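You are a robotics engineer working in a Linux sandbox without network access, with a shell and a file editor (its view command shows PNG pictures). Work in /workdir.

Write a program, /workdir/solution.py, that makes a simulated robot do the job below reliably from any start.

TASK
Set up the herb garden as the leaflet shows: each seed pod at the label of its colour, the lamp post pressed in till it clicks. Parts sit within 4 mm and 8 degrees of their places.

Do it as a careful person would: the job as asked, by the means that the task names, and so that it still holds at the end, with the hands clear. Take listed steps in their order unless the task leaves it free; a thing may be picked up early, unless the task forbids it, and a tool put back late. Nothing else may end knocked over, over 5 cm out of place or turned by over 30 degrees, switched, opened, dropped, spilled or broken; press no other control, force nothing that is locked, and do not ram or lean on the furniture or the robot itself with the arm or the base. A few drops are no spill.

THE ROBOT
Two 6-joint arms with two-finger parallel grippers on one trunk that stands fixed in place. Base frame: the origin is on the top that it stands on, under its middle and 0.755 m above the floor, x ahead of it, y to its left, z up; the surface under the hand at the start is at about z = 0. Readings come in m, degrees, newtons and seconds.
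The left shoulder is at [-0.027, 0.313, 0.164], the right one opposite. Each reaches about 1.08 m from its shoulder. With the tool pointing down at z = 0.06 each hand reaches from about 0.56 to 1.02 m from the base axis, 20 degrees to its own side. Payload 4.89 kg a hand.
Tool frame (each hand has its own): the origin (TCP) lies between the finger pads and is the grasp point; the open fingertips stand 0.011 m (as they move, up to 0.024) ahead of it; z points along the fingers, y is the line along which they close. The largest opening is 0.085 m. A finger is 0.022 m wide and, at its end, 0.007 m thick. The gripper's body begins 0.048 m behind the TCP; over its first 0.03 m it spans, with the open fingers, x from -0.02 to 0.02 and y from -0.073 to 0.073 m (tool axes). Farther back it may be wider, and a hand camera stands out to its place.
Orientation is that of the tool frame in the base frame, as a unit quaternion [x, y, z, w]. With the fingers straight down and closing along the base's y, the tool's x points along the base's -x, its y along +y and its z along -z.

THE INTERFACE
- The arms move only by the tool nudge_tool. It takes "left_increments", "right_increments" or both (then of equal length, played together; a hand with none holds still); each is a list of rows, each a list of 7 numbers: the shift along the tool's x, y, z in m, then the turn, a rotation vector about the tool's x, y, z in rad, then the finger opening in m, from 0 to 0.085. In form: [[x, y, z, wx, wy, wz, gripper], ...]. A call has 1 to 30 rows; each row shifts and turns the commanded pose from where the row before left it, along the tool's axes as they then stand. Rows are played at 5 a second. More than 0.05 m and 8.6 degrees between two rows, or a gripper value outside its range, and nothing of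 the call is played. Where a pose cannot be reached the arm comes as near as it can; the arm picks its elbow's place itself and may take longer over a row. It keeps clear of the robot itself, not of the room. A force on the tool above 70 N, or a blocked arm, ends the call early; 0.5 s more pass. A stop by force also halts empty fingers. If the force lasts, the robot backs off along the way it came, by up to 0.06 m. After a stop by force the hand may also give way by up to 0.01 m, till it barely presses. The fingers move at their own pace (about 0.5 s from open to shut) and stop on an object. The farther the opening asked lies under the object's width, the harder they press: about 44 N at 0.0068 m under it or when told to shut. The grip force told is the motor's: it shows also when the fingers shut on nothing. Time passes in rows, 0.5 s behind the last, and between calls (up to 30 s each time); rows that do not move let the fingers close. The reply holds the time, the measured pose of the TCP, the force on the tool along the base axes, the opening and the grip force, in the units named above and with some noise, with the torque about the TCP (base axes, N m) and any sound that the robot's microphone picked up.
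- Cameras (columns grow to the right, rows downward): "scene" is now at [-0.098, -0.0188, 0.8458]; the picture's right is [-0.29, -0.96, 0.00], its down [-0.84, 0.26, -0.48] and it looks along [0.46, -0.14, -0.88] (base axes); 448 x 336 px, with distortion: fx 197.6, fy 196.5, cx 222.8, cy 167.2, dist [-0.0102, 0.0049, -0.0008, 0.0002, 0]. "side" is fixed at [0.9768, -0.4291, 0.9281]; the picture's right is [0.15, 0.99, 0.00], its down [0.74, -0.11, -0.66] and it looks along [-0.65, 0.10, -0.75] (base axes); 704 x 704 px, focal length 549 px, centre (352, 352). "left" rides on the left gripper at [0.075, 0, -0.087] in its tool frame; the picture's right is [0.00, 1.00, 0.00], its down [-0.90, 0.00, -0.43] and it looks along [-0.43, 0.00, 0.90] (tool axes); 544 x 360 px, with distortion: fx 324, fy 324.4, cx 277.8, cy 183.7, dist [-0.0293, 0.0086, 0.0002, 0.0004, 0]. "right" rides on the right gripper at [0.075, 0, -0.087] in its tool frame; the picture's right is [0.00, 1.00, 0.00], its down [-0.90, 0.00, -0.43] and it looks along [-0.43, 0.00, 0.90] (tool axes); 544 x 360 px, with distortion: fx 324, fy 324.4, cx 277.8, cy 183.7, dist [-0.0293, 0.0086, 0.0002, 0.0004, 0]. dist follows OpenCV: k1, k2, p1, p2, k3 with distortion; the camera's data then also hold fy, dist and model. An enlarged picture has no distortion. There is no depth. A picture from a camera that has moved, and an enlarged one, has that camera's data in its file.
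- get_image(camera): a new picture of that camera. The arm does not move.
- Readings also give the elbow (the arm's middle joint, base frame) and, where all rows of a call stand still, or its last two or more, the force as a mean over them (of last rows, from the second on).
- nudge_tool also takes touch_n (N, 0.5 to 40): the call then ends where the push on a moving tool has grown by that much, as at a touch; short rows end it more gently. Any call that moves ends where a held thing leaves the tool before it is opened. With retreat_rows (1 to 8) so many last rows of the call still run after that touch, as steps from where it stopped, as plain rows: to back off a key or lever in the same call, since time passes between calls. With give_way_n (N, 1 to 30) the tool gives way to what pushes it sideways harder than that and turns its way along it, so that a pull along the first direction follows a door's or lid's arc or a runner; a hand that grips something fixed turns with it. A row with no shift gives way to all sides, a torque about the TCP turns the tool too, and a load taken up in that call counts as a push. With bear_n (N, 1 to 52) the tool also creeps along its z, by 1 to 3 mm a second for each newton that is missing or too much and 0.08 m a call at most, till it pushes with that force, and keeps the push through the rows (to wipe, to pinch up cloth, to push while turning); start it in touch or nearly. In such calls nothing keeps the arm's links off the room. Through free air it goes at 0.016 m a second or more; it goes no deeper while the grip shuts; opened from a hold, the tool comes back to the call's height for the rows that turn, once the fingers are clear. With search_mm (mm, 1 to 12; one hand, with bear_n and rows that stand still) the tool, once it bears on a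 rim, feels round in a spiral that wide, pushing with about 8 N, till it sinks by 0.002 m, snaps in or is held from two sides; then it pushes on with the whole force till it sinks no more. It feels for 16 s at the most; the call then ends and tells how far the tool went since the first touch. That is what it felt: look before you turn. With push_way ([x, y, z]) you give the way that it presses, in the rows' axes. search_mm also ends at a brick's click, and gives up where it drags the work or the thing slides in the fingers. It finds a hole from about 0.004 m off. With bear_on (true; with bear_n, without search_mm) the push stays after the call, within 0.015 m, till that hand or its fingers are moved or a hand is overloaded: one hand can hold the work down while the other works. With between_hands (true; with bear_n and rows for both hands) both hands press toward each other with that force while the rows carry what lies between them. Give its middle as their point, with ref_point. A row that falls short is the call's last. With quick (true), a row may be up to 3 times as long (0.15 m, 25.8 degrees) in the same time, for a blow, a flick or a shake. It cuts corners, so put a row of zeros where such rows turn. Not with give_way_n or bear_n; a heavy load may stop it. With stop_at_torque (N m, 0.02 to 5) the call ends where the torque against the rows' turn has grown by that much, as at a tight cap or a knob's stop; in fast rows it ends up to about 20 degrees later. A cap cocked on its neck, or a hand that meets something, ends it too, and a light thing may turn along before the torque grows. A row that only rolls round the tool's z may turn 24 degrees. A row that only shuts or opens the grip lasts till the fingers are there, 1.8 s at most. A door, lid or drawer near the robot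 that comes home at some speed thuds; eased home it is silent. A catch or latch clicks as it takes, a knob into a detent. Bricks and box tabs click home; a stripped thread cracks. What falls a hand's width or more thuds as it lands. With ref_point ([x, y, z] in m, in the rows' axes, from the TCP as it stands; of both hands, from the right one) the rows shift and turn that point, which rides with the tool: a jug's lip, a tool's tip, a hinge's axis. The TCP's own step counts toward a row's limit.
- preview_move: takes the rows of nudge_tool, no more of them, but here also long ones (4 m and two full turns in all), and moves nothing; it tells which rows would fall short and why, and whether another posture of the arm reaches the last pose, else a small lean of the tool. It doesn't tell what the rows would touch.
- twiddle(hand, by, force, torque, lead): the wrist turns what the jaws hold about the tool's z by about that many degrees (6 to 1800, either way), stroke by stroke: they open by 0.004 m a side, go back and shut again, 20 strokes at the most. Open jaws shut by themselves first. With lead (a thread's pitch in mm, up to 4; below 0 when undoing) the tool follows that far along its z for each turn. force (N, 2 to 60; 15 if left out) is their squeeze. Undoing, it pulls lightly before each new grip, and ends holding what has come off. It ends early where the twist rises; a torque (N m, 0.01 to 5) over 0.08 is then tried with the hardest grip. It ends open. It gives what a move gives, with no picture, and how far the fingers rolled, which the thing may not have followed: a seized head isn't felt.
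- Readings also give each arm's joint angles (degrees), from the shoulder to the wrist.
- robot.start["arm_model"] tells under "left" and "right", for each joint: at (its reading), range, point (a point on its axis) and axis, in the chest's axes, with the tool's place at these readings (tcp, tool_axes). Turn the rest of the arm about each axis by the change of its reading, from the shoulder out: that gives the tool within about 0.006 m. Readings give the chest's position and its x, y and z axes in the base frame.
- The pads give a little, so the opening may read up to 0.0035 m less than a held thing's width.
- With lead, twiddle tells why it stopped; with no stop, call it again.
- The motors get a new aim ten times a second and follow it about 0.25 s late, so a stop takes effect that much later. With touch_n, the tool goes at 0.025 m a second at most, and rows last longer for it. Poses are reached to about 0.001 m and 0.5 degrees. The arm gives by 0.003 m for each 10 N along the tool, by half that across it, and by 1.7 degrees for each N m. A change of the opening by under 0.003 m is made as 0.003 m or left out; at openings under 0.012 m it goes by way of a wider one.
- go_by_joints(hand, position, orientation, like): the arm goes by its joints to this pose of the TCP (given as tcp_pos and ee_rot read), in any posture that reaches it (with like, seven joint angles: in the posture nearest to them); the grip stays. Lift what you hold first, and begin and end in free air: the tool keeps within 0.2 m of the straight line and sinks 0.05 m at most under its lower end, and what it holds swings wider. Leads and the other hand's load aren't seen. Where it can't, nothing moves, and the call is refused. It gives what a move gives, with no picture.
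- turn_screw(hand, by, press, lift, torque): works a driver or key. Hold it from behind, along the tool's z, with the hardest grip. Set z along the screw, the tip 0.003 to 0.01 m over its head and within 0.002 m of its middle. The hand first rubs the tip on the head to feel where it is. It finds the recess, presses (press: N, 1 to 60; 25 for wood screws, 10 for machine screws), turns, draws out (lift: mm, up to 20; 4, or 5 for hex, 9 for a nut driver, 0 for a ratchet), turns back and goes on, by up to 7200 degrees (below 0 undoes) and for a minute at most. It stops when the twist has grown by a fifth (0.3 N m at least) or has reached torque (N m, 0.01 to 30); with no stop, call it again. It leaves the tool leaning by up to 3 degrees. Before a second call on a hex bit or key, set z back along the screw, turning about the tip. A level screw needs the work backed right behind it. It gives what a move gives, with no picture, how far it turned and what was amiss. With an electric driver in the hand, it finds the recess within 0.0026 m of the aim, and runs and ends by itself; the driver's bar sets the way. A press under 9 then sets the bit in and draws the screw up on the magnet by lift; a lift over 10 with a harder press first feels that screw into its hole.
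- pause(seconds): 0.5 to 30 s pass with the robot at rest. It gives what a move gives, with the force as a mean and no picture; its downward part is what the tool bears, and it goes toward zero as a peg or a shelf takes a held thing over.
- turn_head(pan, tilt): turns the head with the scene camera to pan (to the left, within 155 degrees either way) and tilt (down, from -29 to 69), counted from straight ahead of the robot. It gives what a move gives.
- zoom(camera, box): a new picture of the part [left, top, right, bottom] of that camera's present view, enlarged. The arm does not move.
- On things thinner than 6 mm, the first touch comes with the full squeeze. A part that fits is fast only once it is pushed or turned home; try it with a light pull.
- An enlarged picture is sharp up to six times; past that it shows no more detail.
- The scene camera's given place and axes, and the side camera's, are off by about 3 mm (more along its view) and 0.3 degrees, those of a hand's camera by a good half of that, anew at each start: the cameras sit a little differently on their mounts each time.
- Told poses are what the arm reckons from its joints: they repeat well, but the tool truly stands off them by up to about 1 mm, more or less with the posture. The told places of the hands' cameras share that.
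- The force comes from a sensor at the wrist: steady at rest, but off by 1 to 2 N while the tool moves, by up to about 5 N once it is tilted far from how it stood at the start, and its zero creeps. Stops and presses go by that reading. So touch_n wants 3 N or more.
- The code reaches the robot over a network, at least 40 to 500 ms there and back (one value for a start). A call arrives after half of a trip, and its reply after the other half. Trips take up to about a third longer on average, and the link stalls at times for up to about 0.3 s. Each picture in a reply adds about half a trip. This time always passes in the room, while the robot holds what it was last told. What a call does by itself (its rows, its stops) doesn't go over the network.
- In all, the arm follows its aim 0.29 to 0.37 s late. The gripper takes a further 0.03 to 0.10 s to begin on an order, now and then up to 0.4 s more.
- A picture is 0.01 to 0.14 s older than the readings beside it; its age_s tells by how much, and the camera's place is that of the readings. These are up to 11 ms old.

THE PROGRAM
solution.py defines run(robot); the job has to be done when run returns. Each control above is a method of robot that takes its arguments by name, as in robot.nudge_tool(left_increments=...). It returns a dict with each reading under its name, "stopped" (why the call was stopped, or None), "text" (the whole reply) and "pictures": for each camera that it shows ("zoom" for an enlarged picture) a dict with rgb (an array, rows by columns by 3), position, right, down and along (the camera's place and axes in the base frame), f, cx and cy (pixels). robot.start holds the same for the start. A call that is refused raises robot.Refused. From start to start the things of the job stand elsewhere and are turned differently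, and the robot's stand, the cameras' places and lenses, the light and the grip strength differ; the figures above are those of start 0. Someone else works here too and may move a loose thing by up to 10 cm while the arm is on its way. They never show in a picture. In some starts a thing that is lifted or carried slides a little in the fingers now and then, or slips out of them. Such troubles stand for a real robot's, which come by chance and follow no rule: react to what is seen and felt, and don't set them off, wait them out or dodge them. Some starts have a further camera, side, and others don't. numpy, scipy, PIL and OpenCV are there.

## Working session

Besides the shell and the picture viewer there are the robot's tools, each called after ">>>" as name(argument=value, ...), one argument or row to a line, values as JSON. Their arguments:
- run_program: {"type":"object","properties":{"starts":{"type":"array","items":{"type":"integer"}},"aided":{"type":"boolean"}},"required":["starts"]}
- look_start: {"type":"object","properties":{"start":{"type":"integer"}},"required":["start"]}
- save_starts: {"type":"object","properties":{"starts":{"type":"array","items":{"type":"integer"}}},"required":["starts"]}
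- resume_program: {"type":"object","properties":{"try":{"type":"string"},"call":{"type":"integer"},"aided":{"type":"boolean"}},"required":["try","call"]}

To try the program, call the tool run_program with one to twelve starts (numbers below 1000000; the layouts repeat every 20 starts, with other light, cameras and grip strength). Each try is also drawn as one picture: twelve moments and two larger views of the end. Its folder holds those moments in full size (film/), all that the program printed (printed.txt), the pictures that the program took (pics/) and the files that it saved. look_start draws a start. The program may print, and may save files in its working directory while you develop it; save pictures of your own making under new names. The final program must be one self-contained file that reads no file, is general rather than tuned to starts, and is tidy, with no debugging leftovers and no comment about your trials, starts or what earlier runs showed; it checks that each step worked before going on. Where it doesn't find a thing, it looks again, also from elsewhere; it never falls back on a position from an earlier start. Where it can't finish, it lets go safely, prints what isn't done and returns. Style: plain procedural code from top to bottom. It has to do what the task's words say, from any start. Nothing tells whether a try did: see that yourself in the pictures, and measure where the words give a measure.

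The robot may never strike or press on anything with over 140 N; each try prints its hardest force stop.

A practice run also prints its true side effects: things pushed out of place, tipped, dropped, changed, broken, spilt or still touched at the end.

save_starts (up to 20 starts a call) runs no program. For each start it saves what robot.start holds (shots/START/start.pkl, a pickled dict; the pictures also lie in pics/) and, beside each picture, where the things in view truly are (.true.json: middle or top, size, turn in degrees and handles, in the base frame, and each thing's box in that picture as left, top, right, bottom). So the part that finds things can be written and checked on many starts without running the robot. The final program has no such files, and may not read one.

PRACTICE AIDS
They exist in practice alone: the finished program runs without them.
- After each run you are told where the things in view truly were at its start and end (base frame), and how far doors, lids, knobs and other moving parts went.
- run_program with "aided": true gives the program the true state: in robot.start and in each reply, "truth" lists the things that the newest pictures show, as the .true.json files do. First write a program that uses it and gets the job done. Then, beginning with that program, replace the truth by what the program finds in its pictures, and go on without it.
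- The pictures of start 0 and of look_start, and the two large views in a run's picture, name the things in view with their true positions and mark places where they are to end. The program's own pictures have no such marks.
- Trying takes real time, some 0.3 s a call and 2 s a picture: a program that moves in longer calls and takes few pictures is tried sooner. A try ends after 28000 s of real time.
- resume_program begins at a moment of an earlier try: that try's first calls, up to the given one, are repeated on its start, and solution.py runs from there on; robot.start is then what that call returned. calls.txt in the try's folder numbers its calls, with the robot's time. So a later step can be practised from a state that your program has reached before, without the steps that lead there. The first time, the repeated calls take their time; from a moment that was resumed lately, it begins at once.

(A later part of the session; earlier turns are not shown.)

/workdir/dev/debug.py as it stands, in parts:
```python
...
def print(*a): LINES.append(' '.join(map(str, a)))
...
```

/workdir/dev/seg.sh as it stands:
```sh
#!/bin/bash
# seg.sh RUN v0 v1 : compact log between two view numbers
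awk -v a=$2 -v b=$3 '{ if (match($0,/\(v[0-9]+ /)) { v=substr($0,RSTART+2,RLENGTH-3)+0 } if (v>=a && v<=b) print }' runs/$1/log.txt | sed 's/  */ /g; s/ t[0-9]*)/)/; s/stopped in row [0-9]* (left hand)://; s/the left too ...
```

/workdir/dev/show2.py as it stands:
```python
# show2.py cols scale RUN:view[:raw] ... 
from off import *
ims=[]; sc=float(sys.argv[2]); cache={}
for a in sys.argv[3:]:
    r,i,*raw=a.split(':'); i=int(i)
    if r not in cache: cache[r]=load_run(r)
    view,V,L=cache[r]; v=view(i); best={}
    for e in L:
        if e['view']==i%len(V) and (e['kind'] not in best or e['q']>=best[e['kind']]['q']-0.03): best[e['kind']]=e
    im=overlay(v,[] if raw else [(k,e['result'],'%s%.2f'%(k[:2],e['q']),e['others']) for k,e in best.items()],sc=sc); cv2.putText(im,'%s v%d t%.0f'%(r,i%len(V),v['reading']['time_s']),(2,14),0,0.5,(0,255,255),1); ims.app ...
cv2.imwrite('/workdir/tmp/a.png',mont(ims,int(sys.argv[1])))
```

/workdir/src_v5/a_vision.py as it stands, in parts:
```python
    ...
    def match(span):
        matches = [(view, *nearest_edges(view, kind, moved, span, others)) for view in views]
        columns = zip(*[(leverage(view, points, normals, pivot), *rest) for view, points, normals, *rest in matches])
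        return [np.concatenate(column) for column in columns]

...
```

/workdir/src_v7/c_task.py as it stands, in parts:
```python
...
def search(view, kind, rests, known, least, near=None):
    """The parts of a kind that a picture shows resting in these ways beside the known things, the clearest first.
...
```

```bash
cd /workdir && dev/seg.sh 025_start78 156 157; dev/seg.sh 025_start64 140 141;  dev/seg.sh 025_start64 163 230 130 | grep -v "check\|CP\|way\|TOUCH" | head -50; cd dev; python3 show2.py 3 1.15 025_start78:157 025_start64:141 025_start64:165 025_start64:166 025_start60:152:raw 025_start60:153:raw 025_start66:127:raw 025_start66:133:raw 025_start66:135:raw
```

```text
 . examine lamp [343.88 56.27 26.34] tilt 16.41 low 6.98 0.94 True 0.36 round 0.74 0.46 (v156)
 . plan lamp at [340.64 52.73 10.03] cost -7.99 depth 16.0 tilts 16.41 0.06 turns 64.53 -131.63 refused 0 (v156)
 . hover lamp [340.55 52.81 9.91] moved [ 0.13 -0.02 -0.12 -0.02 0.02 0.03] 0.84 (v157)
 [left t=1344] [351.3 62.4 50.6] [1.1, 0.1, -0.9]  TOUCH
 . examine lamp [362.57 29.51 38.47] tilt 32.23 low 10.49 0.96 True 0.29 round 0.81 0.64 (v140)
 . plan lamp at [369.99 24.31 24.09] cost -6.2 depth 13.02 tilts 22.38 20.0 turns 32.15 -37.98 refused 0 (v140)
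 . hover lamp [369.2 24.77 24.57] moved [ 0.31 0.43 0.89 -0.08 -0.08 0.19] 0.92 (v141)
 [left t=1046] [365.1 36.4 87. ] [-0.9, 0.0, 0.6]  TOUCH
 . examine lamp [367.97 25.01 35.19] tilt 37.31 low 11.32 0.96 True 0.28 round 0.84 0.47 (v163)
 . plan lamp at [377.18 20.39 21.67] cost 2.99 depth 12.12 tilts 21.79 30.0 turns 31.55 -35.67 refused 0 (v163)
 . hover lamp [376.4 20.59 21.81] moved [ 0.2 0.54 0.59 -0.07 -0.1 0.15] 0.95 (v164)
 . grip 22.9 39.9 [ 0.83 -0.39 -0.92 0.17 -0.23 -0.05] [0.0, -4.0, 1.1] (v164)
 . in hand [ 1.04 -0.2 0.01 0.12 -0.03 -0.4 ] 0.11 SLID [ 1.29 0.01 -0.35 0.49 -0.16 -0.2 ] 0.13 (v165)
 . sight deck [-0.49 -0.44 -0.01 -0.01 0. -0.03] 0.82 (v165)
 . sight post [ 0. 0. 0. -0. -0. -0.] 0.0 (v165)
 . in hand [ 0.02 0. 0.01 -0.01 -0. 0.06] 0.09 (v166)
 . sight post [ 0. 0. 0. -0. -0. -0.] 0.0 (v166)
 [left t=1226] [328.1 -36.7 254.6] [-4.0, 3.5, 8.9] went: [0.0026, 0.0009, -0.0001]
 . felt [ 2.63 0.89 34. 0.56 0.32 -0.43] [-4.0, 3.5, 8.9] (v166)
 . in hand [-0.14 -0.25 -0.03 0. 0.01 -0.04] 0.12 (v167)
 . sight deck [ 0.02 0.29 -0.01 -0.01 0. 0.12] 0.94 (v167)
 . sight post [ 0. 0. 0. -0. -0. -0.] 0.0 (v167)
 . in hand [ 0.25 -0.33 0.02 -0.04 0.04 0.15] 0.11 (v168)
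 . sight post [ 0. 0. 0. -0. -0. -0.] 0.0 (v168)
 [left t=1250] [326.2 -39.7 255. ] [1.4, -0.4, 8.3] went: [0.0007, -0.0027, 0.0001]
 . felt [ 0.55 -2.64 34.3 -0.13 -0.18 -0.89] [1.4, -0.4, 8.3] (v168)
 . in hand [-0. 0.08 -0.06 0.03 -0.02 -0.03] 0.1 SLID [ 0.63 -0.41 -1.08 -0.12 -0. -0.06] 0.13 (v169)
 . sight deck [-0.09 -0.12 -0.01 -0.01 0. -0.08] 0.88 (v169)
 . sight post [ 0. 0. 0. -0. 0. -0.] 0.0 (v169)
 . in hand [-0.32 -0.41 0.02 -0.01 -0.02 -0.11] 0.14 (v170)
 . sight post [ 0. 0. 0. -0. 0. -0.] 0.0 (v170)
 [left t=1274] [329.2 -37. 254.6] [-4.3, 2.4, 8.4] went: [0.0028, 0.0003, -0.0001]
 . felt [ 2.55 0.28 35.13 0.61 0.24 -0.9 ] [-4.3, 2.4, 8.4] (v170)
 . in hand [ 0.04 0.14 -0.03 0.03 -0.01 -0.12] 0.14 (v171)
 . sight deck [-0.25 -0.07 -0.01 -0. 0. -0.03] 0.96 (v171)
 . sight post [ 0. 0. 0. -0. -0. -0.] 0.0 (v171)
 . in hand [0.06 0.12 0.04 0. 0.01 0.02] 0.13 (v172)
 . sight post [ 0. 0. 0. -0. -0. -0.] 0.0 (v172)
 [left t=1298] [327.9 -39.8 254.6] [0.8, 2.4, 8.4] went: [0.0011, -0.0027, 0.0]
 . felt [ 1.98 -2.37 35.15 0.52 -0.32 -0.91] [0.8, 2.4, 8.4] (v172)
 . in hand [-0.05 -0.18 -0.02 -0.02 -0.04 0.01] 0.14 (v173)
 . sight deck [ 0.41 0.31 -0.01 -0.01 -0. 0.15] 0.92 (v173)
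 . sight post [ 0. 0. 0. 0. -0. 0.] 0.0 (v173)
 . in hand [ 0.12 0.04 0.04 0.02 -0.01 -0.13] 0.14 (v174)
 . sight post [ 0. 0. 0. 0. -0. 0.] 0.0 (v174)
 [left t=1322] [329.9 -37. 254.3] [-3.7, 1.2, 4.6] went: [0.0034, 0.0001, -0.0001]
 . felt [ 3.36 0.07 34.85 0.39 0.14 -0.73] [-3.7, 1.2, 4.6] (v174)
 . in hand [-0.53 -0.24 -0.01 -0.07 -0.08 0.17] 0.15 (v175)
 . sight deck [ 0.35 0.5 -0.03 0.01 -0.01 0.18] 0.9 (v176)
 . sight deck [-0.07 -0.06 -0.03 0. -0.03 -0.07] 0.91 (v182)
 . seen (v183)
 . fallen (445,-9,100)45/0.61 (v183)
 . examine lamp [445.38 4.87 50.85] tilt 50.09 low 29.81 0.42 True 0.05 round 0.04 0.0 (v185)
 . seen (v186)
 . fallen (v186)
 . seen (v187)
 . fallen (v187)
 . seen (v188)
```

View /workdir/tmp/a.png

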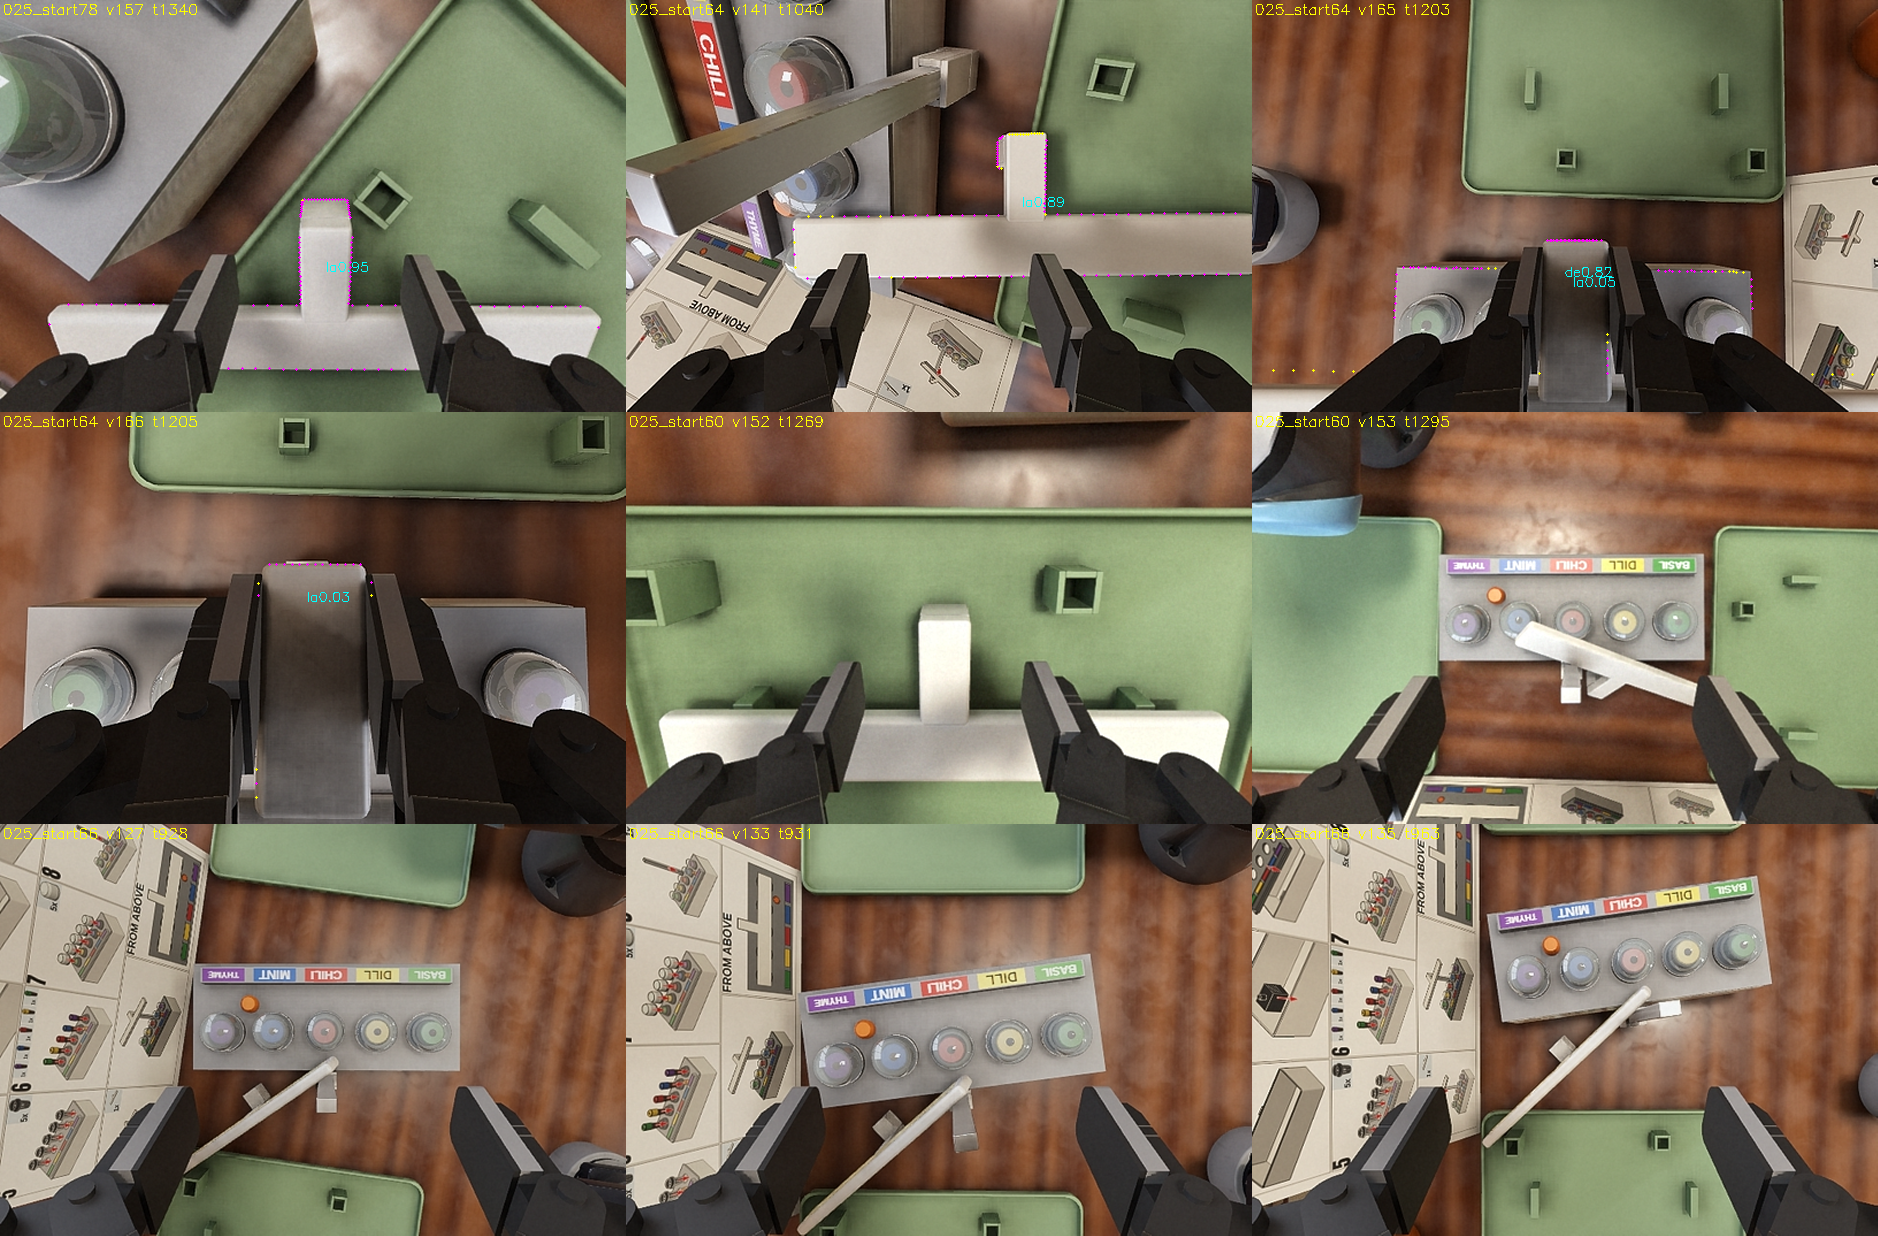

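```bash
cd /workdir && python3 - <<'E'
import re,glob
for d in sorted(glob.glob('runs/01[456]*')+glob.glob('runs/02[1-5]*')):
    try: L=open(d+'/log.txt').read().split('\n')
    except: continue
    step='';tg=None;out=[];n=0
    for l in L:
        if re.match('[a-z]',l): step=l
        m=re.match(r'  \. grip .* t(\d+)\)',l)
        if m: tg=int(m[1]); n+=1; sab=False
        if 'left the tool' in l:
            m=re.search(r't=(\d+)\] \[(.*?)\].*row (\d+)',l); out.append('%s +%ds z%s'%(step,int(m[1])-(tg or 0),m[2].split()[-1]))
        m=re.search(r'SLID \[(.*?)\]',l)
        if m and max(abs(float(x)) for x in m[1].split()[:3])>2.5: out.append('(%s slid)'%step)
    if n: print(d[5:],n,'grips:','; '.join(out)[:200])
E
```

```text
015_start0 8 grips: basket 4 +3s z177.8
015_start1 11 grips: circulator +1s z79.9
015_start10 10 grips: 
015_start3 10 grips: (deck slid)
015_start6 10 grips: 
015_start9 10 grips: pod 2 +4s z198.5
016_start0 20 grips: dome 2 +2s z73.5
016_start1 2 grips: 
016_start10 20 grips: dome 2 +2s z73.9
016_start3 20 grips: (basket 1 slid); dome 2 +4s z74.1; (post slid); (post slid)
016_start6 2 grips: 
016_start9 19 grips: 
021_start0 23 grips: pod 3 +4s z84.6; dome 2 +4s z99.1; dome 5 +4s z108.6
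021_start1 21 grips: (deck slid); dome 1 +3s z92.3; (dome 5 slid)
021_start10 22 grips: dome 2 +2s z74.2
021_start3 21 grips: deck +3s z96.; (post slid)
021_start6 21 grips: dome 2 +3s z98.8
021_start9 20 grips: 
022_start22 3 grips: 
022_start24 2 grips: (circulator slid)
022_start25 14 grips: 
022_start27 31 grips: 
022_start28 13 grips: 
022_start33 32 grips: 
023_start28 16 grips: dome 3 +5s z89.8; (post slid)
024_start42 21 grips: pod 2 +3s z111.9
024_start44 20 grips: 
024_start45 20 grips: (dome 3 slid)
024_start47 24 grips: circulator +6s z137.4; circulator +2s z98.3; (circulator slid); pod 5 +3s z83.8
024_start48 21 grips: dome 3 +4s z73.8
024_start51 22 grips: circulator +6s z137.3
024_start52 20 grips: 
024_start53 20 grips: 
024_start54 20 grips: 
024_start55 20 grips: 
024_start56 20 grips: 
024_start57 20 grips: 
025_start60 21 grips: 
025_start61 23 grips: 
025_start62 20 grips: 
025_start63 23 grips: lamp +9s z178.
025_start64 23 grips: (lamp slid)
025_start66 21 grips: 
025_start70 19 grips: 
025_start75 19 grips: 
025_start78 23 grips: 
025_start79 21 grips: dome 2 +3s z74.3
```

```bash
cd /workdir && for r in 016_start0 016_start10 016_start3 021_start0 021_start1 021_start10 021_start6 023_start28 024_start48 025_start79; do echo == $r; grep -B5 "left the tool" runs/$r/log.txt | grep -E "plan dome|grip|way|left the tool" | sed 's/  */ /g; s/stopped in/@/; s/(right hand).*//' | cut -c1-130; done; grep -h -A1 "hover dome" runs/024_start4[245]/log.txt | grep grip | cut -c1-100 | head -15
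```

```text
== 016_start0
 . plan dome at [ 438.69 -550.28 5.57] cost -10.01 tilts 0.01 0.09 turns 38.5 -119.03 (v69 t566)
 . grip 42.2 25.7 [-0.06 0.14 0.02 -0.22 -0.11 0. ] [-0.5, 0.4, 1.3] (v70 t576)
 . way [ 48.44 48.44 73.44 73.44 98.44 98.44 123.44 123.44] (v70 t576)
 [right t=578] [ 464.8 -450.6 73.5] [-0.1, 0.0, 0.6] @ row 9 
== 016_start10
 . plan dome at [ 438.64 -550.21 6.02] cost -10.46 tilts 0.02 0.01 turns 38.54 1.46 (v71 t546)
 . grip 42.0 22.1 [-0.89 0.21 0.02 0.04 0.09 -0.11] [0.1, -0.1, -0.2] (v72 t556)
 . way [ 48.55 48.55 73.55 73.55 98.55 98.55 123.55 123.55] (v72 t556)
 [right t=558] [ 465.8 -383.5 73.9] [0.6, -0.4, -0.6] @ row 12 
== 016_start3
 . plan dome at [ 439.54 -549.48 5.65] cost -9.97 tilts 0.01 0.02 turns 38.34 -121.17 (v68 t586)
 . grip 42.0 20.3 [-0.26 -0.3 -0.19 0. -0.22 -0.11] [0.3, 0.2, 0.8] (v69 t597)
 . way [ 48.55 48.55 98.55 98.55 123.55 123.55] (v69 t597)
 [right t=601] [ 465.9 -328.1 74.1] [0.3, -0.3, -0.2] @ row 15 
== 021_start0
 . grip 24.7 25.1 [ 0.61 -0.06 0.26 -0.26 0.28 0.1 ] [-0.7, -0.4, 1.0] (v53 t437)
 . way [ 29. 79. 104.] (v53 t437)
 [right t=441] [ 419.1 -236. 84.6] [0.4, -1.0, 0.7] @ row 17 
 . plan dome at [ 375.01 -549.75 5.95] cost -10.01 depth 10.0 tilts 0.01 0.06 turns 45.53 -119.1 refused 0 (v71 t582)
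 . grip 42.2 25.1 [-0.19 -0.72 -0.5 0.14 0.13 -0.22] [-0.4, -0.4, 1.1] (v72 t593)
 . way [ 74. 99. 124.] (v72 t593)
 [right t=597] [ 431. -357.7 99.1] [-0.3, -0.5, 0.7] @ row 16 
 . plan dome at [ 247.08 -549.23 5.77] cost -7.83 depth 8.21 tilts 9.99 9.97 turns 46.25 -83.05 refused 0 (v88 t715)
 . grip 40.3 16.8 [ 0.18 -0.03 -0.67 -0.06 0.02 -0.25] [-1.0, -0.1, 0.9] (v89 t725)
 . way [ 49. 99. 124.] (v89 t725)
 [right t=729] [ 335.6 -352.4 108.6] [-1.9, -0.2, 1.3] @ row 19 
== 021_start1
 . plan dome at [ 438.51 -550.03 5.97] cost -8.54 depth 8.21 tilts 10.02 10.02 turns 34.71 -17.43 refused 0 (v64 t611)
 . grip 42.0 22.8 [-0.14 -0.56 -0.36 -0.18 -0.1 0.33] [-0.2, 0.5, 0.4] (v65 t623)
 . way [ 65. 90. 115.] (v65 t623)
 [right t=626] [ 385.8 -375.6 92.3] [-0.6, 0.2, -0.3] @ row 14 
== 021_start10
 . plan dome at [ 439.5 -549.61 5.74] cost -10.47 depth 10.0 tilts 0.01 0.04 turns 38.4 1.36 refused 0 (v71 t542)
 . grip 42.0 22.2 [-0.05 -0.54 0.03 0.15 0.01 0. ] [0.6, 0.5, -0.1] (v72 t552)
 . way [ 49. 99. 124.] (v72 t552)
 [right t=554] [ 466.6 -409.4 74.2] [0.2, -0.1, -0.4] @ row 11 
== 021_start6
 . plan dome at [ 376.58 -549.99 5.83] cost -10.52 depth 10.0 tilts 0.01 0.05 turns 45.37 -17.63 refused 0 (v70 t566)
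 . grip 42.0 17.3 [ 0.38 -0.46 0.61 -0.04 0.09 0.24] [0.3, -0.9, 0.6] (v71 t576)
 . way [ 74. 99. 124.] (v71 t576)
 [right t=579] [ 406.9 -437. 98.8] [-0.1, -0.8, -0.1] @ row 12 
== 023_start28
 . plan dome at [ 439.64 -549.17 5.76] cost -10.71 depth 10.0 tilts 0.01 0.02 turns 38.33 -34.92 refused 0 (v58 t1321)
 . grip 42.0 16.6 [-0.28 0.41 0.29 -0.01 -0.1 0.22] [0.1, -0.8, 0.4] (v59 t1334)
 . way [ 40. 65. 90. 115.] (v59 t1334)
 [right t=1339] [ 430.3 -258.6 89.8] [0.0, -1.1, -0.5] @ row 24 
== 024_start48
 . plan dome at [ 375.44 -549.44 5.82] cost -10.71 depth 10.0 tilts 0.0 0.03 turns 45.44 -35.05 refused 0 (v90 t812)
 . grip 42.0 23.5 [-0.29 -0.05 -0.31 0.11 -0.03 0.11] [-0.3, -0.1, 0.2] (v91 t826)
 . way [ 49. 74. 99. 124.] (v91 t826)
 [right t=830] [ 418.1 -298.8 73.8] [-0.2, 0.5, 0.4] @ row 17 
== 025_start79
 . plan dome at [ 436.53 -541.6 5.51] cost -10.0 depth 10.0 tilts 0.01 0.03 turns 37.73 -125.17 refused 0 (v84 t613)
 . grip 42.0 19.5 [0. 0.21 0.52 0.01 0.03 0.13] [-0.2, 0.0, 0.2] (v85 t624)
 . way [ 49. 99. 124.] (v85 t624)
 [right t=627] [ 461. -333.1 74.3] [0.0, -0.1, -0.3] @ row 14 
  . grip 42.2 23.3 [-0.71  0.55  0.33 -0.09 -0.21  0.12] [0.5, 0.2, 1.4] (v84 t726)
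  . grip 42.2 22.4 [-0.57  0.26 -0.2  -0.01 -0.02 -0.34] [0.2, 0.1, 0.8] (v90 t774)
  . grip 42.2 22.6 [-0.69  0.21  0.2  -0.   -0.06 -0.13] [0.3, -0.4, 1.4] (v96 t822)
  . grip 42.2 23.2 [-0.78  0.47  0.19 -0.08  0.06  0.02] [0.4, -0.5, 1.3] (v102 t871)
  . grip 42.2 22.7 [ 0.05 -0.41 -0.42  0.03  0.05  0.  ] [0.0, 0.2, 1.1] (v108 t917)
  . grip 42.0 17.7 [-0.4   0.29 -0.78 -0.1  -0.16  0.08] [-0.2, -0.4, 0.6] (v82 t611)
  . grip 42.0 17.7 [ 0.21 -0.45 -0.73 -0.34  0.15 -0.16] [0.0, -0.8, -0.2] (v88 t652)
  . grip 42.0 18.1 [-0.07 -0.24  0.21  0.14 -0.18  0.36] [0.6, 0.0, 0.0] (v94 t694)
  . grip 42.0 18.6 [-0.16 -0.26 -0.59  0.11 -0.09 -0.  ] [0.6, 0.4, 0.0] (v100 t735)
  . grip 42.0 18.3 [ 0.43 -0.12  0.06  0.21 -0.29  0.23] [-0.1, -0.5, 0.5] (v106 t776)
  . grip 42.0 20.1 [-0.17 -0.02 -0.06 -0.13 -0.29  0.09] [0.4, -1.0, 0.0] (v79 t568)
  . grip 42.0 20.1 [-0.34 -0.37 -0.09  0.1  -0.29 -0.01] [0.2, 0.3, -0.3] (v85 t608)
  . grip 40.3 19.2 [ 0.19  0.58  0.32  0.02 -0.16 -0.27] [0.2, -0.3, 0.4] (v91 t650)
  . grip 42.0 20.2 [-0.63  0.1   0.5  -0.01 -0.3  -0.03] [0.3, -0.9, 0.2] (v97 t690)
  . grip 42.0 20.2 [-0.05 -0.61 -0.05 -0.11  0.03 -0.13] [-0.2, -0.2, 0.2] (v103 t729)
```

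```bash
cd /workdir; wc -l src/*.py; ls; ls dev
```

```text
  458 src/a_vision.py
  209 src/b_motion.py
  410 src/c_task.py
  533 src/d_work.py
 1610 total
__pycache__
build.sh
dev
pics
resume.sh
runs
shots
solution.py
src
src_v1
src_v2
src_v3
src_v4
src_v5
src_v6
src_v7
start0
tmp
debug.py
digest.py
dims.py
e1.py
e40.py
e41.py
e42.py
e43.py
e44.py
e45.py
e46.py
e_task.py
ed.py
lib0.py
m1.py
m2.py
m3.py
m4.py
m5.py
mont.py
off.py
sab.py
seg.sh
show.py
show2.py
story.py
survey_task.py
t1.py
t10.py
t11.py
t12.py
t13.py
t14.py
t15.py
t16.py
t17.py
t2.py
t20.py
t21.py
t22.py
t23.py
t24.py
t25.py
t26.py
t27.py
t3.py
t30.py
t31.py
t32.py
t33.py
t34.py
t35.py
t4.py
t40.py
t41.py
t42.py
t5.py
t6.py
t7.py
t8.py
t9.py
v0.py
x1.py
x2.py
```

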